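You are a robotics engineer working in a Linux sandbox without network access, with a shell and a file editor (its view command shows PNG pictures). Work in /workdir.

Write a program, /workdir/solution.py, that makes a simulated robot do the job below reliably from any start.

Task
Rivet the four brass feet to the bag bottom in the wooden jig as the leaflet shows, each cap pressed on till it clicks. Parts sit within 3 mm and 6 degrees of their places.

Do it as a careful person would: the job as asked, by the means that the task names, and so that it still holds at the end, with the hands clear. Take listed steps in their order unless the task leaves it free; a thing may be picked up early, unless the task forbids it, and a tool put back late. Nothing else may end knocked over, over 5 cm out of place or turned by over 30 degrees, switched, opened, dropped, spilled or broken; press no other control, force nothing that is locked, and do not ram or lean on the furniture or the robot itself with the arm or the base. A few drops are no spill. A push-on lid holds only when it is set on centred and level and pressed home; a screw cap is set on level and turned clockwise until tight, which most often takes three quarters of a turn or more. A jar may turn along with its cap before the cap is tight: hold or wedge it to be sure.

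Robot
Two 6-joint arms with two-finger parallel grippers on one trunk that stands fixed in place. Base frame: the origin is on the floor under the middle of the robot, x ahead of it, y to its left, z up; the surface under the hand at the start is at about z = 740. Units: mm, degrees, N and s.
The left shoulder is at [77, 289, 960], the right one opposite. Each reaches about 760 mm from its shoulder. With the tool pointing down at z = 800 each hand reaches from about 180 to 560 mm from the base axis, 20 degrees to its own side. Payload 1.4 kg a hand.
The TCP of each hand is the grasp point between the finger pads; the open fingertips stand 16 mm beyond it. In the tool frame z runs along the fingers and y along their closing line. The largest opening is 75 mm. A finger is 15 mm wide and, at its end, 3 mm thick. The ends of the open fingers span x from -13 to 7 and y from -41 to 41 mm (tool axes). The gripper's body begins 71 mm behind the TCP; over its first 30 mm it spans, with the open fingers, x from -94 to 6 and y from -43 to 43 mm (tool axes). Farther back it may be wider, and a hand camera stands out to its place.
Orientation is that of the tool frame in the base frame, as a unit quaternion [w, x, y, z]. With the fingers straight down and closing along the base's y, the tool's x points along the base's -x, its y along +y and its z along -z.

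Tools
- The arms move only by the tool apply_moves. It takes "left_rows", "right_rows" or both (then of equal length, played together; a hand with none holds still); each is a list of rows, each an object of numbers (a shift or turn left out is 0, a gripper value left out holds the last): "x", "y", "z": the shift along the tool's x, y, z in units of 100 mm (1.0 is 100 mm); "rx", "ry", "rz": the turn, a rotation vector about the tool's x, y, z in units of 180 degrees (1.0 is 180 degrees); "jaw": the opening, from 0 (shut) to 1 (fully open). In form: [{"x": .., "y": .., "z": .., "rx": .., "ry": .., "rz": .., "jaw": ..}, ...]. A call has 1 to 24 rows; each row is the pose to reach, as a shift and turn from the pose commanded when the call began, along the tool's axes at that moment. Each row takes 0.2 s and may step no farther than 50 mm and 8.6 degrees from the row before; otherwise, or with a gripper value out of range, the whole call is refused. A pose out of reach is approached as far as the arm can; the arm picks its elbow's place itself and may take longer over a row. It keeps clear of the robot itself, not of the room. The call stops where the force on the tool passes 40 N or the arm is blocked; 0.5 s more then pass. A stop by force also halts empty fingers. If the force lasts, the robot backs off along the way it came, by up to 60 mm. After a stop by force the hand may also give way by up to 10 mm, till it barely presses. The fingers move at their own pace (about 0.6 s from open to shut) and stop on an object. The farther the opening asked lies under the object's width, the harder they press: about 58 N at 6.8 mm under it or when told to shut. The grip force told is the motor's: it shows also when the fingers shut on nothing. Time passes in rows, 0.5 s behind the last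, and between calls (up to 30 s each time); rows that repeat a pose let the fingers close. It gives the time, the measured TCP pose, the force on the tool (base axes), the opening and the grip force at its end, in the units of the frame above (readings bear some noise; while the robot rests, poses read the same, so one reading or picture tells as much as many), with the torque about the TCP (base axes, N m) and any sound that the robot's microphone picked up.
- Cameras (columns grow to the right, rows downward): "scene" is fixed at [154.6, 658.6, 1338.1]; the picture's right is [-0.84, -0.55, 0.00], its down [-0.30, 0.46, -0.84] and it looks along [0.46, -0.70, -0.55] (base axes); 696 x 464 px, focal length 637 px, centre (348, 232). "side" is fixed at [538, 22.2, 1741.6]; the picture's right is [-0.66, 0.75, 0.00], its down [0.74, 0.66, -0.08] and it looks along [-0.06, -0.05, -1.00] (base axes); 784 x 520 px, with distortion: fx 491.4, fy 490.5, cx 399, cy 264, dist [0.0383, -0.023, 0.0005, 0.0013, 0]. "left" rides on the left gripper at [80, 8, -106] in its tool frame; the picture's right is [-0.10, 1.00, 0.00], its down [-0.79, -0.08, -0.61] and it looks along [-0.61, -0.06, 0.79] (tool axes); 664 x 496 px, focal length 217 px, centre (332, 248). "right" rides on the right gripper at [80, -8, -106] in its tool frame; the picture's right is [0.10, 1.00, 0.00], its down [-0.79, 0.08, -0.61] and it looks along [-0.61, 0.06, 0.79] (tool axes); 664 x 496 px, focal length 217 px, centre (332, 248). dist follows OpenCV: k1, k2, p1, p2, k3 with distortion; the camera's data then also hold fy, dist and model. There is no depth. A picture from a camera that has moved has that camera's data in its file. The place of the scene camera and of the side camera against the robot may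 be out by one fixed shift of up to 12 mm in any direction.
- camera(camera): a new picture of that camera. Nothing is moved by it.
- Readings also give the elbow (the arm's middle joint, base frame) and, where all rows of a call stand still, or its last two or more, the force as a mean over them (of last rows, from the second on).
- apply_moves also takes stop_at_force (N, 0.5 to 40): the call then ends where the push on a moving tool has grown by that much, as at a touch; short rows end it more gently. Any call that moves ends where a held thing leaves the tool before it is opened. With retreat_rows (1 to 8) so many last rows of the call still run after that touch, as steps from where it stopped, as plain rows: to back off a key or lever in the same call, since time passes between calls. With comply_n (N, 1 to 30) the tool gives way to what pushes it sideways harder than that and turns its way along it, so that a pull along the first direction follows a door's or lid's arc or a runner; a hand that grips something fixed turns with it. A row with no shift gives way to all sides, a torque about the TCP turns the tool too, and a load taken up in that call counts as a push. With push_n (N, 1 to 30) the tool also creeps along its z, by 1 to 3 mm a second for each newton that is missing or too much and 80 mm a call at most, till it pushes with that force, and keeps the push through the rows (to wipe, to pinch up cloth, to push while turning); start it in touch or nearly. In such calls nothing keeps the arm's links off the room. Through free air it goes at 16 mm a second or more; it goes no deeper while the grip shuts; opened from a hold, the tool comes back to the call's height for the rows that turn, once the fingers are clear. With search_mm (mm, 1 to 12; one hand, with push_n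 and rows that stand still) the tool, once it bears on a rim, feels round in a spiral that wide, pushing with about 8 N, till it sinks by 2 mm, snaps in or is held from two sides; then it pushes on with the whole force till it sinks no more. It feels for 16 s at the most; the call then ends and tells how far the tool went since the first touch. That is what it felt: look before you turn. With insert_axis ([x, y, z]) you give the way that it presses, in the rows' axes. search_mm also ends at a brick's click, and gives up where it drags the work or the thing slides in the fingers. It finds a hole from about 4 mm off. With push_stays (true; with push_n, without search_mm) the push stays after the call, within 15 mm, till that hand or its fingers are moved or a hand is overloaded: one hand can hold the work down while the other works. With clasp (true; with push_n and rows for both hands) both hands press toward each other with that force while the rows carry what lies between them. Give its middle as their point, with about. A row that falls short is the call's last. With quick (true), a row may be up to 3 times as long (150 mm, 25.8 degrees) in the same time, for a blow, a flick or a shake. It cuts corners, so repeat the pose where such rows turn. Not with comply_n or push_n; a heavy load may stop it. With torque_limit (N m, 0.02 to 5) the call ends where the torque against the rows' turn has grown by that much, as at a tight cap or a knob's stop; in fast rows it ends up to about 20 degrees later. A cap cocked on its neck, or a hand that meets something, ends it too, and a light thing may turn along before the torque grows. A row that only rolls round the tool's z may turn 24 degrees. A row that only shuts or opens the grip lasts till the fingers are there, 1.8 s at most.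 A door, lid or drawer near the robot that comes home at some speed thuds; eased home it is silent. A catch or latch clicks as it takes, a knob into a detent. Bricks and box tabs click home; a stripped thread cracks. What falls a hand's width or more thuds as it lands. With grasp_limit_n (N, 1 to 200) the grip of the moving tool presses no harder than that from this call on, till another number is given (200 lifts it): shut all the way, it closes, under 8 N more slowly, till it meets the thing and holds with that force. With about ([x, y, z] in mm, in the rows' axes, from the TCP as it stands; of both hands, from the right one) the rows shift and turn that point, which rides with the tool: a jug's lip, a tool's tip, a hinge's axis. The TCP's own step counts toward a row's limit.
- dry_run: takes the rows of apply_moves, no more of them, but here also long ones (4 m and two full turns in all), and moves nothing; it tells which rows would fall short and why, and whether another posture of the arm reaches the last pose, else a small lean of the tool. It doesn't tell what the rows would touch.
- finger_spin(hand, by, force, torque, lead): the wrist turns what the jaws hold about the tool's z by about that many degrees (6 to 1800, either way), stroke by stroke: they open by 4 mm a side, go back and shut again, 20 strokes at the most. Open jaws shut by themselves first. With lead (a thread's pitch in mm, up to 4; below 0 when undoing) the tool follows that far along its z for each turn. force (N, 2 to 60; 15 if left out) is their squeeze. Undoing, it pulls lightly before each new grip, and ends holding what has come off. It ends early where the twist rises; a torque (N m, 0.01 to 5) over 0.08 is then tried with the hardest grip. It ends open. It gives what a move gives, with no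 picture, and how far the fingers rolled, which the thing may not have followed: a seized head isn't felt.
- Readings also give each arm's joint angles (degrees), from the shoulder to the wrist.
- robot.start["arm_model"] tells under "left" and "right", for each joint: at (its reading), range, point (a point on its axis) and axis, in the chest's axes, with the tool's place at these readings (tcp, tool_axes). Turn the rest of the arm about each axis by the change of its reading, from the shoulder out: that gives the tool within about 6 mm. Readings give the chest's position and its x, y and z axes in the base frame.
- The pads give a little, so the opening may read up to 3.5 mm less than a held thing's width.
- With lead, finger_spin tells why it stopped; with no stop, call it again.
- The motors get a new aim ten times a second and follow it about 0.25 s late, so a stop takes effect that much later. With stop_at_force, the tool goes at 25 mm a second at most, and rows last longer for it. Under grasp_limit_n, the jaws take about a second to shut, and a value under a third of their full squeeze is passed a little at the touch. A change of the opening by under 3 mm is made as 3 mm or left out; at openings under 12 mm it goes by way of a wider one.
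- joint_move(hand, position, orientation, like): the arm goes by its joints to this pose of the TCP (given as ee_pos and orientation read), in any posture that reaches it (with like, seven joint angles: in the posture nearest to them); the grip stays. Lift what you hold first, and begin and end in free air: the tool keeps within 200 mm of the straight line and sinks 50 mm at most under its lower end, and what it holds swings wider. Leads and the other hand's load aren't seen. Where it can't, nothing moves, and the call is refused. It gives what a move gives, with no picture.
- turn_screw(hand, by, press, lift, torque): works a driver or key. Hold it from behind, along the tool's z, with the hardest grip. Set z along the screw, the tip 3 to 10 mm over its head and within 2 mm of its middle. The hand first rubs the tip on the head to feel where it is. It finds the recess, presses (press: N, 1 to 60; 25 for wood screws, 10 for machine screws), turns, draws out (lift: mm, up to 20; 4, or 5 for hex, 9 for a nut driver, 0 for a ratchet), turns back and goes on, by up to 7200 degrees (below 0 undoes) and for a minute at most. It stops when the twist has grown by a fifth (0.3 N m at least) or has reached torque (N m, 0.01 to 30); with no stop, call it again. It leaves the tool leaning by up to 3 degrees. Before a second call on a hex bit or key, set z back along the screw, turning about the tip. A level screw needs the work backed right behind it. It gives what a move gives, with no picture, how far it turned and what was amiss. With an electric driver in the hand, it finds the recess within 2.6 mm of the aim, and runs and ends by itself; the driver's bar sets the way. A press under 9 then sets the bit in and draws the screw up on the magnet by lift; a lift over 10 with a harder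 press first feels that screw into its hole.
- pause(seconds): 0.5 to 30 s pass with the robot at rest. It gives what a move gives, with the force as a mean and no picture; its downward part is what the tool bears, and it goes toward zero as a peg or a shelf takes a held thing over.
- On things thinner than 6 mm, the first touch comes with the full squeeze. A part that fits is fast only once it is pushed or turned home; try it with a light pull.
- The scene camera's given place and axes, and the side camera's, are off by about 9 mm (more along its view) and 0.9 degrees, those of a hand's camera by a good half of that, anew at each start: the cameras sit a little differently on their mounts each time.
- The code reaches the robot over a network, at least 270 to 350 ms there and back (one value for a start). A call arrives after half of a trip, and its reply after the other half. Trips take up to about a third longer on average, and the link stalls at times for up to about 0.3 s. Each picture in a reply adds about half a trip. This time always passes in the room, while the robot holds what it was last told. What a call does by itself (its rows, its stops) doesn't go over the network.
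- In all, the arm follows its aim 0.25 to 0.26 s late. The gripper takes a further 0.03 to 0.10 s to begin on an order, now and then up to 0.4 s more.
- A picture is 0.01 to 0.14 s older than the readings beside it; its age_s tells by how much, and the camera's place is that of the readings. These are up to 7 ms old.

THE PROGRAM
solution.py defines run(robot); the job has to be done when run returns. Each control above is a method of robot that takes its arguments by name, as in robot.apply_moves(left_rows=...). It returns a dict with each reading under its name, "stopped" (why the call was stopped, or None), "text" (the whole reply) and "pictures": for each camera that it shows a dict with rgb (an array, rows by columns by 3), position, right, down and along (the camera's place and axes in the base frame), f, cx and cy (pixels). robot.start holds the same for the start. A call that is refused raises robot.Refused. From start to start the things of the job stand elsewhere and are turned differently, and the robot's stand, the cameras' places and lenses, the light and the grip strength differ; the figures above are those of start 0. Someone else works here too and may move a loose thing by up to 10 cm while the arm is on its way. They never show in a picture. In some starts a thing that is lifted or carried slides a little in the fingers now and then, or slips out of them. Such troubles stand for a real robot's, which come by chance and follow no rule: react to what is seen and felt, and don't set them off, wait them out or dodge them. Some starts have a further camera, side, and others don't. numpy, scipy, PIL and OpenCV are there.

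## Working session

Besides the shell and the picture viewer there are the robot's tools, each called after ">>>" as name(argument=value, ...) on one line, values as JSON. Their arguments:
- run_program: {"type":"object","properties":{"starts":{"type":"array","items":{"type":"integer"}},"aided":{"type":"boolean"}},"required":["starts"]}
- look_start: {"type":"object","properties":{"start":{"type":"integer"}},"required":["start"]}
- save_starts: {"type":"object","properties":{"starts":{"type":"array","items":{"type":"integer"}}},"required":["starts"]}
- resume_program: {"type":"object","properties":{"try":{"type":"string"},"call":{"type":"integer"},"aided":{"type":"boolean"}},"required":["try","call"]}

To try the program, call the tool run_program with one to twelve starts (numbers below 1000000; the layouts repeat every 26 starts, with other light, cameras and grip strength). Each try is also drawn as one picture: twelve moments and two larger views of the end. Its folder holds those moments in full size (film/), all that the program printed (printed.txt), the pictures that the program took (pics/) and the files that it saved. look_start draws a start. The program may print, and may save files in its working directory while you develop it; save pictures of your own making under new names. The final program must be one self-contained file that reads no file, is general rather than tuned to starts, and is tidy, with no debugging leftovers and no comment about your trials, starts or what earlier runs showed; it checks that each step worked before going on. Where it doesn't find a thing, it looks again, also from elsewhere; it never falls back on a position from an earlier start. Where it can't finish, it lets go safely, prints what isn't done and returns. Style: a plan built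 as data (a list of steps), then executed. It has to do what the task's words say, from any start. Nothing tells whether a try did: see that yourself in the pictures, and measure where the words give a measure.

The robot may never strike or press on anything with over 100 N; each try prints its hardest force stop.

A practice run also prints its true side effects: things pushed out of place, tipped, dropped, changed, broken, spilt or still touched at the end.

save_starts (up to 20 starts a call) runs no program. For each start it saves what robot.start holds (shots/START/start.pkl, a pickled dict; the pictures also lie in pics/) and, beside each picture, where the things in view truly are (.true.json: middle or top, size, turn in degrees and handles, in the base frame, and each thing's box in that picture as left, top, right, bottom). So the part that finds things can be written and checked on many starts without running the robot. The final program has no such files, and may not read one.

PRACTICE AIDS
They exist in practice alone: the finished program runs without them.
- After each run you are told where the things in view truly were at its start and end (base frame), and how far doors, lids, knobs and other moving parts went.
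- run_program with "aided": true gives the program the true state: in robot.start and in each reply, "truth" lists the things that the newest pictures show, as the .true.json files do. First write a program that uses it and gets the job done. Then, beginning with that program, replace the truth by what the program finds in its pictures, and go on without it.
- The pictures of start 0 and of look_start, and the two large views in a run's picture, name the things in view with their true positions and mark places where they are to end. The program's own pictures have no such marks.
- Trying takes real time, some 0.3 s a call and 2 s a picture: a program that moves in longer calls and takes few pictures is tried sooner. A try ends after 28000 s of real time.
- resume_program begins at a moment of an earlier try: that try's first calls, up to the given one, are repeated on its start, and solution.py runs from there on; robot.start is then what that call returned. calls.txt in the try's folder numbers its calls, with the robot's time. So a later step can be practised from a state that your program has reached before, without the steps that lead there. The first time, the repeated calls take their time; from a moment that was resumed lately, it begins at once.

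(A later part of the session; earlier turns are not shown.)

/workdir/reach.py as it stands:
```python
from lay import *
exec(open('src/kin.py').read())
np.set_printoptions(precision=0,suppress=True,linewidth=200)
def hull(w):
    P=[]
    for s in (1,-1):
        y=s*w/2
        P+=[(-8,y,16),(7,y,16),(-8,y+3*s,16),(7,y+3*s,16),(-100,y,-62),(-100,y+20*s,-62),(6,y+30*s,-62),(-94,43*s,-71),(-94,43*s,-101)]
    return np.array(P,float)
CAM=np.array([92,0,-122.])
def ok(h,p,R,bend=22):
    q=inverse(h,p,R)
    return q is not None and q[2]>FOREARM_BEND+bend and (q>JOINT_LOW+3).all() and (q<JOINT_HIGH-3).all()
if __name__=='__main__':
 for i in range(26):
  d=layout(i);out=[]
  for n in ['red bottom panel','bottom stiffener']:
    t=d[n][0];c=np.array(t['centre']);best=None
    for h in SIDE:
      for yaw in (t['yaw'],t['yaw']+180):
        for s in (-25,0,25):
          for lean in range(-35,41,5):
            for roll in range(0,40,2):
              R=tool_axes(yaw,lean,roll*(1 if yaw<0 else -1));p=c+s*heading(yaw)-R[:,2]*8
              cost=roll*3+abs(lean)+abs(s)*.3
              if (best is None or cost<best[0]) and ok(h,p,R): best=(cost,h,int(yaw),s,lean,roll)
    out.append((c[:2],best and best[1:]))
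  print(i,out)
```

```bash
cd /workdir; wc -l src/*.py; cat src/kin.py src/arm.py
```

```text
   275 src/arm.py
   315 src/bench.py
   108 src/devlog.py
    81 src/gripper.py
   213 src/hands.py
   202 src/holds.py
   329 src/job.py
    89 src/kin.py
    34 src/probe1.py
    31 src/probe2.py
    12 src/probe3.py
    15 src/probe4.py
    13 src/probe5.py
    33 src/probe6.py
    25 src/probe7.py
     3 src/probe8.py
    84 src/reach.py
     3 src/resume.py
   334 src/things.py
   227 src/vis.py
  2426 total
import math
from collections import namedtuple

import cv2
import numpy as np
from scipy import ndimage
from scipy.spatial.transform import Rotation

UP = np.array([0.0, 0.0, 1.0])
SIDE = {"left": 1.0, "right": -1.0}
SHOULDER_Z, SHOULDER_OUT, UPPER_ARM, FOREARM, FOREARM_BEND, WRIST = 960.0, 20.0, 264.0, 252.23, 13.76, 74.0
WRIST_TO_TCP = np.array([44.0, 0.0, 166.3])
JOINT_LOW = np.array([-148.0, -88.0, 2.0, -88.0, 2.0, -118.0])
JOINT_HIGH = np.array([173.0, 118.0, 175.0, 88.0, 178.0, 118.0])


def unit(v):
    v = np.asarray(v, float)
    return v / np.linalg.norm(v)


def from_rotvec(v):
    return cv2.Rodrigues(np.radians(np.asarray(v, float)))[0]


def rotvec(R):
    return np.degrees(Rotation.from_matrix(R).as_rotvec())


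def rot(axis, degrees):
    return from_rotvec(unit(axis) * degrees)


def heading(degrees):
    return np.array([math.cos(math.radians(degrees)), math.sin(math.radians(degrees)), 0.0])


def arm_base(hand):
    return np.array([60.0, 300.0 * SIDE[hand], SHOULDER_Z])


def arm_points(hand, q):
    """Shoulder, elbow, the two wrist points, the TCP and the tool's axes at joint angles q."""
    s = SIDE[hand]
    out = heading(-s * q[0])
    across = np.array([-out[1], out[0], 0.0])

    def link(angle):
        return math.sin(math.radians(angle)) * out + math.cos(math.radians(angle)) * UP

    shoulder = arm_base(hand) + SHOULDER_OUT * out
    elbow = shoulder + UPPER_ARM * link(q[1])
    wrist = elbow + FOREARM * link(q[1] + q[2] - FOREARM_BEND)
    along, swing = link(q[1] + q[2] + q[3]), link(q[1] + q[2] + q[3] - 90.0)
    R = rot(s * swing, q[4] - 90.0) @ np.column_stack([-swing, across, along]) @ rot(UP, -s * q[5])
    knuckle = wrist + WRIST * along
    return shoulder, elbow, wrist, knuckle, knuckle + R @ WRIST_TO_TCP, R


def forward(hand, q):
    return arm_points(hand, q)[4:]


def inverse(hand, p, R):
    """Joint angles for a TCP pose (elbow up), or None where it is out of reach."""
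    s = SIDE[hand]
    v = p - R @ WRIST_TO_TCP - arm_base(hand)
    azimuth = math.degrees(math.atan2(v[1], v[0]))
    out = heading(azimuth)
    across = np.array([-out[1], out[0], 0.0])
    z = R[:, 2]
    pitch = math.atan2(z @ out, z[2]) % (2 * math.pi)
    r = v @ out - SHOULDER_OUT - WRIST * math.sin(pitch)
    h = v[2] - WRIST * math.cos(pitch)
    c = (r * r + h * h - UPPER_ARM ** 2 - FOREARM ** 2) / (2 * UPPER_ARM * FOREARM)
    if abs(c) > 1:
        return None
    bend = math.acos(c)
    q1 = math.degrees(math.atan2(r, h) - math.atan2(FOREARM * math.sin(bend), UPPER_ARM + FOREARM * c))
    q2 = math.degrees(bend) + FOREARM_BEND
    q4 = 90.0 + s * math.degrees(math.asin(np.clip(z @ across, -1, 1)))
    swing = -math.cos(pitch) * out + math.sin(pitch) * UP
    q5 = -s * math.degrees(math.atan2(swing @ R[:, 1], -swing @ R[:, 0]))
    return np.array([-s * azimuth, q1, q2, math.degrees(pitch) - q1 - q2, q4, q5])


def tool_axes(yaw, lean=0.0, roll=0.0):
    """Tool looking along the heading yaw, its tip leant ahead by lean and to the left by roll."""
    return rot(UP, yaw) @ rot([1, 0, 0], roll) @ rot([0, 1, 0], -lean) @ np.diag([-1.0, 1.0, -1.0])
ROW_KEYS = ("x", "y", "z", "rx", "ry", "rz", "jaw")


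class Trouble(Exception):
    """A step that cannot be done as things stand."""


class Lost(Trouble):
    """A thing is not where it was thought to be."""

    def __init__(self, thing, words="is not where it was"):
        super().__init__(f"the {thing.name} {words}")
        self.thing = thing


def gravity_torques(hand, q):
    """Roughly what the arm's weight asks of each joint, in N m."""
    shoulder, elbow, wrist, knuckle, _, R = arm_points(hand, q)
    centres = np.array([(shoulder + elbow) / 2, (elbow + wrist) / 2, (wrist + knuckle) / 2, knuckle + 52.0 * R[:, 2]])
    weights = 0.0098 * np.array([1.4, 1.0, 0.45, 0.95])
    out, across = heading(-SIDE[hand] * q[0]), heading(90.0 - SIDE[hand] * q[0])
    pitching = [weights[k:] @ (centres[k:] - joint) @ out for k, joint in enumerate((shoulder, elbow, wrist))]
    rolling = SIDE[hand] * weights[3] * ((centres[3] - knuckle) @ across) * (knuckle[2] - wrist[2]) / WRIST
    return np.array([0.0, *pitching, rolling, 0.0])


class Calibration:
    """How the true arm and its camera differ from what is read: a Kalman filter fed by pictures of known things.

    Each joint has an offset, a sag under its load, play, a gain error and a passing wobble;
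    the arm's base is shifted and tilted, and the camera sits off its place."""
    JOINTS, WOBBLE, MOUNT, BASE = slice(0, 30), slice(24, 30), slice(30, 36), slice(36, 42)
    WOBBLE_SPREAD = np.array([0.05, 0.04, 0.04, 0.06, 0.07, 0.05])
    PICTURE_NOISE = np.diag([0.3, 0.3, 0.3, 0.04, 0.04, 0.04]) ** 2

    def __init__(self, hand, mount, mount_covariance):
        self.hand, self.mount = hand, mount
        usual = [(0,) * 6, (0, 0, 0, 0.6, 0.7, 0), (-0.07, 0, 0, 0, 0, 0), (0, 0, -0.3, 0, 0, 0), (0,) * 6, (0,) * 6, (0, 0, 0, 0, -1.0, 0)]
        spread = [(2.5,) * 6, (0, 0.08, 0.2, 0.4, 0.7, 0), (0.04, 0, 0, 0.03, 0.05, 0.03), (0.15, 0, 0.25, 0, 0, 0),
                  self.WOBBLE_SPREAD, (0,) * 6, (30.0, 30.0, 2.0, 0.4, 0.6, 0)]
        self.usual, self.prior = np.ravel(usual).astype(float), np.diag(np.ravel(spread) ** 2)
        self.prior[self.MOUNT, self.MOUNT] = mount_covariance
        self.forget()

    def forget(self):
        self.x, self.P, self.last_q = self.usual.copy(), self.prior.copy(), None

    def causes(self, q, way):
        """What each joint's errors are in proportion to; way is the direction in which the joint last turned."""
        return np.array([np.ones(6), gravity_torques(self.hand, q), way * np.ones(6), np.radians(q - (0, 60, 70, 20, 90, 0)), np.ones(6)])

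    def base(self, x):
        """The true placement of the arm that the readings take to stand at its place."""
        at = arm_base(self.hand)
        return Pose(at).moved(*np.split(x[self.BASE], 2)) @ Pose(-at)

    def bent(self, q, causes, x):
        return self.base(x) @ Pose(*forward(self.hand, q + np.sum(causes * x[self.JOINTS].reshape(5, 6), axis=0)))

    def tool(self, q, way):
        return self.bent(q, self.causes(q, way), self.x)

    def joints(self, pose, way=0.0):
        """The joint readings at which the tool is truly at this pose, or None."""
        pose = self.base(self.x).inv() @ pose
        q = true = inverse(self.hand, pose.p, pose.R)
        for _ in range(0 if true is None else 2):
            q = true - np.sum(self.causes(q, way) * self.x[self.JOINTS].reshape(5, 6), axis=0)
        return q

    @property
    def camera_in_tool(self):
        return self.mount.moved(*np.split(self.x[self.MOUNT], 2))

    def eye(self, q, way):
        return self.tool(q, way) @ self.camera_in_tool

    def camera(self, q, way, x):
        """The camera's pose for the parameters x, and its derivatives by them."""
        causes = self.causes(q, way)

        def pose(y):
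            return self.bent(q, causes, y) @ self.mount.moved(*np.split(y[self.MOUNT], 2))

        here = pose(x)
        return here, np.column_stack([here.offset_to(pose(x + 0.01 * e)) / 0.01 for e in np.eye(len(x))])

    def arrive(self, q):
        """Forgets the passing part of the error as far as the arm has moved."""
        keep = np.ones(len(self.x))
        keep[self.WOBBLE] = 0.0 if self.last_q is None else math.exp(-np.linalg.norm(q - self.last_q) / 25.0)
        self.x, self.P, self.last_q = self.x * keep, self.P * np.outer(keep, keep), q
        self.P[self.WOBBLE, self.WOBBLE] += np.diag((1 - keep[self.WOBBLE] ** 2) * self.WOBBLE_SPREAD ** 2)

    def expect(self, q, way):
        """The camera's expected pose and its covariance."""
        self.arrive(q)
        pose, H = self.camera(q, way, self.x)
        return pose, H @ self.P @ H.T + self.PICTURE_NOISE

    def learn(self, q, way, pose, covariance):
        """Takes in a measured camera pose."""
        self.arrive(q)
        x = self.x
        for _ in range(3):
            here, H = self.camera(q, way, x)
            gain = self.P @ H.T @ np.linalg.inv(H @ self.P @ H.T + self.PICTURE_NOISE + covariance)
            x = self.x + gain @ (here.offset_to(pose) + H @ (x - self.x))
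        rest = np.eye(len(x)) - gain @ H
        self.x, self.P = x, rest @ self.P @ rest.T + gain @ (self.PICTURE_NOISE + covariance) @ gain.T


class Arm:
    """One arm, moved in true poses of its TCP.  Its elbow is kept well bent, as a straight one swings."""
    LAG = np.array([0.12, 0.33, 0.15, 0.12, 0.18, 0.15])
    STIFFNESS = np.array([80.0, 80.0, 80.0, 10.0, 10.0, 10.0])
    STEADY_ELBOW = 34.0

    def __init__(self, robot, hand):
        self.robot, self.hand = robot, hand
        self.q, self.way = None, np.zeros(6)
        self.lag, self.droop = self.LAG, np.zeros(6)
        self.load, self.grip, self.clicks = None, None, 0
        self.read(robot.start)
        self.aim, self.jaw = self.reading, FULL_OPENING
        picture = robot.start["pictures"][hand]
        self.given_mount = self.reading.inv() @ View(picture).given
        mount, covariance, _ = fit_mount(picture, self.given_mount, self.opening)
        self.calibration = Calibration(hand, mount, covariance)

    def read(self, reply):
        self.reply = reply
        turn = Rotation.from_quat(np.roll(reply[f"{self.hand}_orientation"], -1))
        self.opening, self.force = reply[f"{self.hand}_grip_width"], np.array(reply[f"{self.hand}_ft_force"])
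        self.track(Pose(reply[f"{self.hand}_ee_pos"], turn.as_matrix()), np.delete(reply[f"{self.hand}_joint angles"], 2))
        self.listen(reply)

    def listen(self, reply):
        self.clicks += any(sound in line for line in reply["text"].splitlines() if "heard" in line for sound in ("snap", "click"))

    def check_load(self):
        """Raises Lost where the fingers' opening does not suit the load."""
        if self.load:
            width = self.load.jaws(self.grip).width
            if abs(self.opening - width + 1.0) > 3.0 + 0.05 * width:
                raise Lost(self.load)

    def track(self, reading, coarse):
        """Takes the joint angles from a reading of the TCP, which is finer than theirs."""
        fine = inverse(self.hand, reading.p, reading.R)
        q = fine if fine is not None and np.abs(fine - coarse).max() < 3.0 else coarse
        if self.q is not None:
            self.way = np.clip(self.way + (q - self.q) / 0.25, -1.0, 1.0)
        self.reading, self.q = reading, q
        if self.load:
            self.load.pose = self.tool @ self.grip

    @property
    def tool(self):
        return self.calibration.tool(self.q, self.way)

    def joints(self, pose, spare=0.0):
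        """The joint readings for a true pose; None where the arm can't take it with some degrees to spare."""
        q = self.calibration.joints(pose)
        if q is None or np.any(q < JOINT_LOW + spare / 2) or np.any(q > JOINT_HIGH - spare / 2):
            return None
        return q if q[2] > self.STEADY_ELBOW + spare else None

    def play(self, path, **options):
        """Commands these joint angles, one to a row; tells why it was stopped, if it was."""
        poses = [Pose(*forward(self.hand, q)) for q in path]
        for first in range(0, len(poses), 24):
            part = poses[first:first + 24]
            steps = [self.aim.inv() @ pose for pose in part]
            rows = [dict(zip(ROW_KEYS, map(float, [*step.p / 100, *rotvec(step.R) / 180, self.jaw / FULL_OPENING]))) for step in steps]
            self.read(self.robot.apply_moves(**{f"{self.hand}_rows": rows}, **options))
            self.aim = self.reading if self.reply["stopped"] else part[-1]
            self.check_load()
            if self.reply["stopped"]:
                break
        return self.reply["stopped"]

    @property
    def aimed_joints(self):
        q = inverse(self.hand, self.aim.p, self.aim.R)
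        return self.q if q is None else q

    def between(self, start, end, pace):
        """Joint angles after start up to end, the TCP stepping about pace at most."""
        a, b = (Pose(*forward(self.hand, q)) for q in (start, end))
        offset = a.offset_to(b)
        count = math.ceil(max(np.linalg.norm(offset[:3]) / pace, np.linalg.norm(offset[3:]) / 6.0, np.abs(end - start).max() / 5.0, 1e-6))
        return list(np.linspace(start, end, count + 1)[1:])

    def follow(self, waypoints, pace=25.0, touching=False):
        """Goes through these joint readings, leading each joint by its lag and droop, which it learns in free air."""
        path, aimed, at = [], self.aimed_joints, self.q
        for q in waypoints:
            way = np.clip((q - at) / 0.15, -1.0, 1.0)
            path += self.between(aimed, q + way * self.lag - self.droop, pace)
            aimed, at = path[-1], q
        stopped = self.play(path + path[-1:])
        if stopped or np.linalg.norm(self.reading.p - self.aim.p) > 35.0:
            self.aim = self.reading
            raise Trouble(f"the {self.hand} arm did not get where it was sent")
        if not touching:
            miss = np.clip(self.q - at, -0.5, 0.5)
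            self.droop = np.clip(self.droop + 0.3 * miss, -1.5, 1.5)
            self.lag = np.clip(self.lag - 0.12 * way * miss, 0.3 * self.LAG, 2.0 * self.LAG)

    def glide(self, goal, pace=15.0, touching=False):
        """Takes the TCP to a pose in a straight line."""
        here = self.tool
        offset = here.offset_to(goal)
        count = math.ceil(max(np.linalg.norm(offset[:3]) / pace, np.linalg.norm(offset[3:]) / 5.0, 1e-6))
        way = self.calibration.joints(goal)
        way = self.way if way is None else np.clip(self.way + (way - self.q) / 0.25, -1.0, 1.0)
        line = [self.calibration.joints(here.moved(*np.split(offset * k / count, 2)), way) for k in range(1, count + 1)]
        if any(q is None for q in line):
            raise Trouble(f"the {self.hand} arm does not reach")
        self.follow(line, 1.5 * pace, touching)

    def miss(self, goal):
        """How far the TCP is from a pose; height counts for less."""
        return np.linalg.norm((self.tool.p - goal.p) * (1.0, 1.0, 0.5))

    def settle(self, goal, tolerance, tries=4, touching=False):
        """Nudges the TCP till it is within a tolerance of the pose."""
        for _ in range(tries):
            if self.miss(goal) > tolerance:
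                self.glide(goal, 5.0, touching)

    def set_jaw(self, opening, **options):
        self.jaw = float(np.clip(opening, 0.0, FULL_OPENING))
        self.play([self.q - self.droop] * 3, **options)

    def grasp(self, squeeze):
        """Shuts the fingers and waits till they bear."""
        for _ in range(3):
            self.set_jaw(0.0, grasp_limit_n=squeeze)
            if self.reply[f"{self.hand}_grip_force"] > 0.5 * squeeze:
                break

    def press(self, point, forces):
        """Presses a point of the tool straight down with each force in turn till a click is heard, then eases off.

        The joints are springs, so each is aimed ahead by what it gives under the force."""
        start, clicks = self.q - self.droop, self.clicks
        heights = [Pose(*forward(self.hand, self.q + change))(point)[2] for change in np.vstack([np.zeros(6), 0.01 * np.eye(6)])]
        levers = np.degrees(heights[0] - np.array(heights[1:])) / 10.0
        for force in forces:
            if self.play(self.between(self.aimed_joints, start + np.degrees(force * levers / self.STIFFNESS), 6.0)) or self.clicks > clicks:
                break
        self.play(self.between(self.aimed_joints, start, 12.0))

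    def lower_to_touch(self):
        line = [self.calibration.joints(self.tool.moved(-UP * depth)) for depth in np.arange(5.0, 120.0, 5.0)]
        self.play([q for q in line if q is not None] or [self.q], stop_at_force=5.0)

    def regain_aim(self):
        """After a stop the aim is known only roughly; this sets it anew, in free air.  The other arm then needs the same."""
        self.aim = self.reading
        self.read(self.robot.joint_move(hand=self.hand, position=self.reply[f"{self.hand}_ee_pos"], like=self.reply[f"{self.hand}_joint angles"],
                                        orientation=self.reply[f"{self.hand}_orientation"]))

    def photograph(self):
        """A picture from the hand, with the camera where it is expected."""
        reply = self.robot.camera(camera=self.hand)
        self.listen(reply)
        view = View(reply["pictures"][self.hand])
        self.track(view.given @ self.given_mount.inv(), self.q)
        view.hidden = view.outline_mask(gripper_solids(self.opening), 2, self.calibration.camera_in_tool)
        view.posture = (self.q, self.way)
        view.pose = self.calibration.eye(*view.posture)
        return view.balance()
```

```bash
cd /workdir; cat src/reach.py src/holds.py
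```

```text
SIGHT_LINE = rot([0, 1, 0], -13.0) @ UP
PARKED = np.array([300.0, 430.0, 930.0])


def gap_between(points, things, need=0.0, table=40.0):
    """The least distance from these points to the things, less what each point needs; distances over table don't matter."""
    need, gap = need * np.ones(len(points)), table
    for thing in things:
        near = ((np.linalg.norm(points - thing.pose.p, axis=1) - need < thing.extent + gap)
                & (points[:, 2] - need < thing.pose(thing.hull)[:, 2].max() + gap))
        if near.any():
            gap = min(gap, (thing.distance(points[near]) - need[near]).min())
    return gap


def clearance(points, things):
    """The least distance from these points to the table and the things."""
    return gap_between(points, things, 0.0, points[:, 2].min() - TABLE_Z)


def azimuth(arm, point):
    x, y, _ = point - arm_base(arm.hand)
    return math.degrees(math.atan2(y, x))


def outline_of(arm, opening=None):
    """Points of the gripper and of what it holds, in the tool frame."""
    points = gripper_points(max(arm.opening, arm.jaw) if opening is None else opening)
    return np.vstack([points, arm.grip(arm.load.hull)]) if arm.load else points


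def raised(arm, pose, height):
    """Joint readings for the pose lifted to a height, and drawn toward the shoulder as far as reach demands."""
    inward = -heading(azimuth(arm, pose.p))
    rise = max(height - pose.p[2], 0.0)
    choices = (arm.joints(pose.moved(UP * rise + inward * rise * share)) for share in (0.0, 0.15, 0.4, 0.8))
    return next((q for q in choices if q is not None), None)


def rise(arm, height, way=UP):
    q = raised(arm, arm.tool.moved((way - UP) * height), arm.tool.p[2] + way[2] * height)
    if q is not None:
        arm.follow([q], 12.0, True)


def travel(arm, goal, things, margin=15.0):
    """Takes the tool to a pose through free air, over the things if need be."""
    things = [thing for thing in things if thing is not arm.load]
    points, here, end = outline_of(arm), arm.tool, arm.joints(goal)
    if end is None:
        raise Trouble(f"the {arm.hand} arm does not reach")
    room = [clearance(pose(points), things) - 1.0 for pose in (here, goal)]

    def clear(start, stop):
        for q in arm.between(start, stop, 12.0):
            pose = arm.calibration.tool(q, 0.0)
            wanted = min(margin, *(gap + 0.25 * np.linalg.norm(pose.p - at.p) for gap, at in zip(room, (here, goal))))
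            if clearance(pose(points), things) < wanted - 1.0:
                return False
        return True

    for height in TABLE_Z + np.array([0.0, 75.0, 100.0, 130.0, 170.0]):
        stops = [arm.q] + [raised(arm, pose, height) for pose in (here, goal) if pose.p[2] < height - 5.0] + [end]
        if all(q is not None for q in stops) and all(clear(*leg) for leg in zip(stops, stops[1:])):
            return arm.follow(stops[1:], 30.0)
    raise Trouble(f"no free way for the {arm.hand} arm")


def viewpoint(arm, target, distance, things, swing=0.0, lean=15.0):
    """A tool pose that shows the target clear of the fingers, about as swung from the arm's plane and as leant as asked."""
    points = outline_of(arm)
    choices = [(0.4 * abs(s - swing) + abs(l - lean), s, l) for s in range(-75, 76, 15) for l in range(-10, 46, 5)]
    for _, s, l in sorted(choices):
        R = tool_axes(azimuth(arm, target) + s * SIDE[arm.hand], l)
        pose = Pose(target - R @ (distance * SIGHT_LINE + arm.calibration.mount.p), R)
        if arm.joints(pose, 12.0) is not None and clearance(pose(points), [t for t in things if t is not arm.load]) > 25.0:
            return pose
    return None


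def park(arm, things):
    place = PARKED * (1.0, SIDE[arm.hand], 1.0)
    if np.linalg.norm(arm.tool.p - place) > 60.0:
        travel(arm, Pose(place, tool_axes(azimuth(arm, place))), things)
Hold = namedtuple("Hold", "cost arm grip pose")
TIP_CORNERS = np.array([(FINGER_FRONT, 0.0, FINGER_TIP), (FINGER_BACK[0], 0.0, FINGER_TIP)])
PAD_MIDDLE = np.array([1.0, 0.0, 14.0])
NARROW = 7.0


def pinch(height, R, along=0.0):
    """The grip on a thing whose upright axis runs between the pads, the fingertips' ends at a height on it."""
    p = np.array([along, 0.0, 0.0]) - R @ PAD_MIDDLE
    p[2] = height - (TIP_CORNERS @ R.T)[:, 2].min()
    return Pose(p, R).inv()


def tilt_left(part, grip):
    """The least tilt at which a part can be set down from a grip: so small that it rights itself, or else one at which it rests."""
    lean = math.degrees(math.atan2(grip.R[2, 0], -grip.R[2, 2]))
    left = lean - np.clip(lean, -25.0, 40.0)
    return left if abs(left) < 31.0 else math.copysign(min([tilt for tilt in part.resting_tilts if tilt > abs(left) - 4.0], default=180.0), lean)


def grips(thing):
    """The ways to hold a thing, as its pose in the tool frame, each with how awkward it is."""
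    if isinstance(thing, Part) and not thing.upright:
        ways = [Pose(PAD_MIDDLE - UP) @ Pose(UP * thing.waist, tool_axes(0.0, lean)).inv() for lean in range(-175, 180, 5)]
        ends = Pose(PAD_MIDDLE - 3.0 * UP, rot([1, 0, 0], 90.0) @ rot(UP, 90.0)) @ Pose(-UP * thing.height / 2)
        return [((tilt_left(thing, grip) / 15.0) ** 2, grip) for grip in ways] + [(39.0, ends)]
    if isinstance(thing, Part):
        return [((lean / 20.0) ** 2, pinch(thing.pinch_height, tool_axes(0.0, lean))) for lean in range(0, 51, 5)]
    if isinstance(thing, Rest):
        return [((lean / 25.0) ** 2 + 0.1 * (depth + 10.0) + abs(along + 45.0) / 50.0, pinch(depth, tool_axes(90.0, lean)) @ Pose((rail, -along, 0.0)))
                for lean in range(0, 46, 5) for rail in (-45.0, 45.0)
                for along, depth in ((-62.0, -10.0), (-45.0, -10.0), (-28.0, -10.0), (-3.0, -6.0), (0.0, -6.0), (3.0, -6.0))]
    end = thing.slabs[0].half[0] - 18.0
    return [(((lean + 10.0) / 25.0) ** 2 + min((roll / 4.0) ** 2, abs(roll) / 1.5) + 2.5 * math.sqrt(abs(along) / 40.0) + 1.5 * (4.5 - depth),
             pinch(thing.height - depth - thing.width / 2 * abs(math.sin(math.radians(roll))), tool_axes(0.0, lean, roll), along))
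            for lean in range(-35, 31, 5) for roll in range(-12, 13, 3) for along in (-end, -20.0, 0.0, 20.0, end) for depth in (4.5, thing.height - 0.8)]


def face_grips(plate):
    """The ways to pinch a plate by its faces at a long edge, the fingers a little steeper than it lies."""
    return [((lean / 25.0) ** 2 + ((slant - 8.0) / 8.0) ** 2 + abs(along) / 30.0 + (10.0 - depth) / 2.0 + raised / 3.0,
             Pose(FINGER_TIP * UP) @ Pose((along, side * (depth - plate.width / 2), plate.height / 2 + raised), tool_axes(0.0, lean, side * (90.0 - slant))).inv())
            for side in (1.0, -1.0) for lean in range(-30, 31, 10) for slant in (0.0, 8.0, 16.0, 24.0)
            for along in (-30.0, 0.0, 30.0) for depth in (10.0, 7.0) for raised in (0.0, 3.0)]


def upward(tool):
    """The steepest way up that keeps to the planes of the pads."""
    return unit(UP - tool.R[2, 1] * tool.R[:, 1])


def strain(q):
    """How awkward a posture is: a wrist far from straight or an elbow near to it."""
    return ((q[4] - 90.0) / 50.0) ** 2 + (q[5] / 110.0) ** 2 + (q[3] / 85.0) ** 4 + (max(55.0 - q[2], 0.0) / 15.0) ** 2


def room(tool, opening, things):
    """How much room the gripper has to spare; it needs more the farther from the fingertips."""
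    points = gripper_points(opening)
    need, points = 0.04 * np.linalg.norm(points[:, ::2] - PAD_MIDDLE[::2], axis=1), tool(points)
    return min((points[:, 2] - need).min() - TABLE_Z, gap_between(points, things, need + 1.0, 12.0))


def best_turn(arm, thing, pose, grip, opening, things, lift=0.0, spare=6.0, in_place=False):
    """Of the thing's turns, the best pose to hold it in, with its cost (infinite where there is none).

    A part that is yet to be set down turns about the upright, anything else about its own axis."""
    things = [other for other in things if other is not thing]
    axis = pose.R[:, 2] if in_place or isinstance(thing, Plate) else UP
    options = []
    for turn in thing.turns:
        turned = pose.moved(turn=axis * turn)
        q = arm.joints(turned @ grip.inv(), spare)
        if q is not None:
            options.append((strain(q), turned))
    best = (math.inf, None)
    for cost, turned in sorted(options, key=lambda option: option[0]):
        if cost >= best[0]:
            break
        tool = turned @ grip.inv()
        if arm.joints(tool.moved(upward(tool) * (30.0 + thing.height))) is not None and room(tool.moved(UP * lift), opening, things) > 0.0:
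            crowding = 1.0 / (0.3 + max(room(tool.moved(UP * (lift + 5.0)), opening + 4.0, things), 0.0) / 2.0)
            eye = tool(arm.calibration.mount.p)
            hidden = 1.0 - unhidden(turned(thing.hull[::7]) + UP * 2.0, eye, things).mean()
            best = min(best, (cost + crowding + 3.0 * hidden, turned), key=lambda option: option[0])
    return best


def best_hold(arms, thing, seat, things, most=math.inf, fall=4.0, ways=grips):
    """The best way to take a thing to a seat in one go, with the thing's pose as the grip takes it; it has no arm where there is none.

    A plate may be let go so far above its seat as fall says."""
    best = Hold(most, None, None, None)
    lift = 0.0 if isinstance(thing, Part) else fall
    for awkward, grip in sorted(ways(thing), key=lambda option: option[0]):
        jaws = thing.jaws(grip)
        for arm in arms:
            if awkward < best.cost:
                cost, turned = best_turn(arm, thing, thing.pose, grip, jaws.approach, things, in_place=True)
                if turned is None and isinstance(thing, Part):
                    cost, turned = best_turn(arm, thing, thing.pose, grip, jaws.width + NARROW, things, 1.0, in_place=True)
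                    cost += 3.0
                if seat and awkward + cost < best.cost:
                    cost += best_turn(arm, thing, seat, thing.squeezed(grip), jaws.release, things, lift)[0]
                if awkward + cost < best.cost:
                    best = Hold(awkward + cost, arm, grip, turned)
    return best


def best_press(arms, cap, things):
    """The best way to stand the front edge of the shut fingertips on a cap."""
    grips = [((lean / 20.0) ** 2, Pose(TIP_CORNERS[0]) @ Pose((-1.0, 0.0, cap.height), tool_axes(0.0, lean)).inv()) for lean in range(10, 41, 5)]
    options = [(awkward, arm, grip, *best_turn(arm, cap, cap.pose, grip, 0.0, things)) for awkward, grip in grips for arm in arms]
    return min((Hold(awkward + cost, pose and arm, grip, pose) for awkward, arm, grip, cost, pose in options), key=lambda hold: hold.cost)


class Slides:
    """The ways along which the rest can be slid with its load, on a grid of shifts and turns from its home."""
    GRID = np.stack(np.meshgrid(np.arange(-160.0, 31.0, 10.0), np.arange(-240.0, 241.0, 10.0), np.arange(-60.0, 61.0, 6.0), indexing="ij"), axis=-1)
    WEIGHTS = np.array([1.0, 1.0, 2.5])
    MOVES = np.indices((3, 3, 3)).transpose(1, 2, 3, 0) - 1
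    STEPS = np.linalg.norm(MOVES * (GRID[1, 1, 1] - GRID[0, 0, 0]) * WEIGHTS, axis=3)

    def __init__(self, rest, things):
        self.rest, self.load = rest, [thing for thing in things if rest.carries(thing)]
        self.fixed = [thing for thing in things if thing is not rest and thing not in self.load]
        gaps = self.gaps(rest.hull[::2], self.fixed)
        for plate in self.load:
            gaps = np.minimum(gaps, self.gaps((rest.pose.inv() @ plate.pose)(plate.hull[::2]), self.fixed))
        self.start = self.cell(rest.pose)
        toll = np.where(gaps > min(gaps[self.start] - 1.0, 6.0), 2.0 * np.maximum(16.0 - gaps, 0.0), np.inf)
        self.lengths, before = np.full(toll.shape, np.inf), None
        self.lengths[self.start] = 0.0
        while not np.array_equal(self.lengths, before):
            before = self.lengths
            self.lengths = np.minimum(before, ndimage.grey_erosion(before, structure=-self.STEPS, mode="nearest") + toll)

    def gaps(self, points, things):
        """The least distance from these points of the rest to the things, all over the grid."""
        distances = np.min([thing.distance(MAP) for thing in things], axis=0)
        turned = [self.rest.home.moved(turn=UP * turn)(points) - MAP[0, 0] for turn in self.GRID[0, 0, :, 2]]
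        return np.stack([ndimage.map_coordinates(distances, np.moveaxis(self.GRID[:, :, :1, :2] + at[:, :2], -1, 0) / CELL, order=0).min(axis=2)
                         for at in turned], axis=2)

    def cell(self, pose, among=True):
        misfit = np.linalg.norm((self.GRID - self.rest.home.offset_to(pose)[[0, 1, 5]]) * self.WEIGHTS, axis=3)
        return np.unravel_index(np.where(among, misfit, np.inf).argmin(), misfit.shape)

    def pose(self, cell):
        x, y, turn = self.GRID[cell]
        return self.rest.home.moved((x, y, 0.0), UP * turn)

    def way(self, cell):
        """The poses from the rest's own to a cell."""
        way, lengths = [], np.pad(self.lengths, 1, constant_values=np.inf)
        while cell != self.start:
            way.append(self.pose(cell))
            around = lengths[tuple(slice(k, k + 3) for k in cell)] + np.where(self.STEPS > 0, self.STEPS, np.inf)
            cell = tuple(cell + self.MOVES.reshape(-1, 3)[around.argmin()])
        return [self.rest.pose] + way[::-1]

    def riders(self, pose):
        """The load as it lies with the rest at a pose."""
        return [type(plate)(pose @ self.rest.pose.inv() @ plate.pose) for plate in self.load]

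    def best_drag(self, arms, way):
        """The best way to hold a rail all along a way."""
        best = Hold(math.inf, None, None, None)
        for awkward, grip in sorted(grips(self.rest), key=lambda option: option[0]):
            for arm in arms if awkward < best[0] else ():
                tools = [pose @ grip.inv() for pose in way[:-1:2] + way[-1:]]
                postures = [arm.joints(tool, 4.0) for tool in tools]
                if all(q is not None for q in postures) and awkward + max(map(strain, postures)) < best[0]:
                    ends = [best_turn(arm, self.rest, pose, grip, self.rest.crosswise.approach, self.fixed + self.riders(pose))[0] for pose in (way[0], way[-1])]
                    cost = awkward + max(*map(strain, postures), *ends)
                    if cost < best[0] and all(room(tool, self.rest.width, self.fixed) > 2.0 for tool in tools):
                        best = Hold(cost, arm, grip, way[0])
        return best

    def best_for(self, arms, plate, seat, most):
        """The slide after which a plate on the rest goes best to its seat, if that costs under most: the way and the hold."""
        holds = [(awkward + best_turn(arm, plate, seat, grip, plate.crosswise.release, self.fixed, 4.0)[0], arm, grip.inv())
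                 for awkward, grip in sorted(grips(plate), key=lambda option: option[0]) if awkward < 2.1 for arm in arms]
        holds = sorted((hold for hold in holds if hold[0] < 4.0), key=lambda hold: hold[0])[:14:2]
        cells = {(rows[min(k, len(rows) - 1)], y, turn) for y, turn in np.ndindex(self.lengths.shape[1:]) if y % 2 == 0
                 for rows in [np.flatnonzero(np.isfinite(self.lengths[:, y, turn]))] for k in (1, 4) if len(rows)}

        def promise(cell):
            pose = self.riders(self.pose(cell))[self.load.index(plate)].pose
            postures = [(cost, arm.joints(turned @ tool, 6.0)) for turned in (pose, pose.moved(turn=UP * 180.0)) for cost, arm, tool in holds
                        if np.linalg.norm((pose.p - arm_base(arm.hand))[:2]) < 680.0]
            return min([cost + strain(q) for cost, q in postures if q is not None], default=math.inf) + self.lengths[cell] / 120.0

        best = (most, None)
        for _, cell in sorted((promise(cell), cell) for cell in cells)[:30:2]:
            way, bother = self.way(cell), self.lengths[cell] / 120.0
            riders = self.riders(way[-1])
            cost = bother + best_hold(arms, riders[self.load.index(plate)], seat, self.fixed + riders + [Rest(way[-1])], best[0] - bother)[0]
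            if cost < best[0] - 0.5:
                drag = self.best_drag(arms, way)
                best = min(best, (cost + 0.3 * drag.cost, (way, drag)), key=lambda option: option[0])
        return best[1]
```

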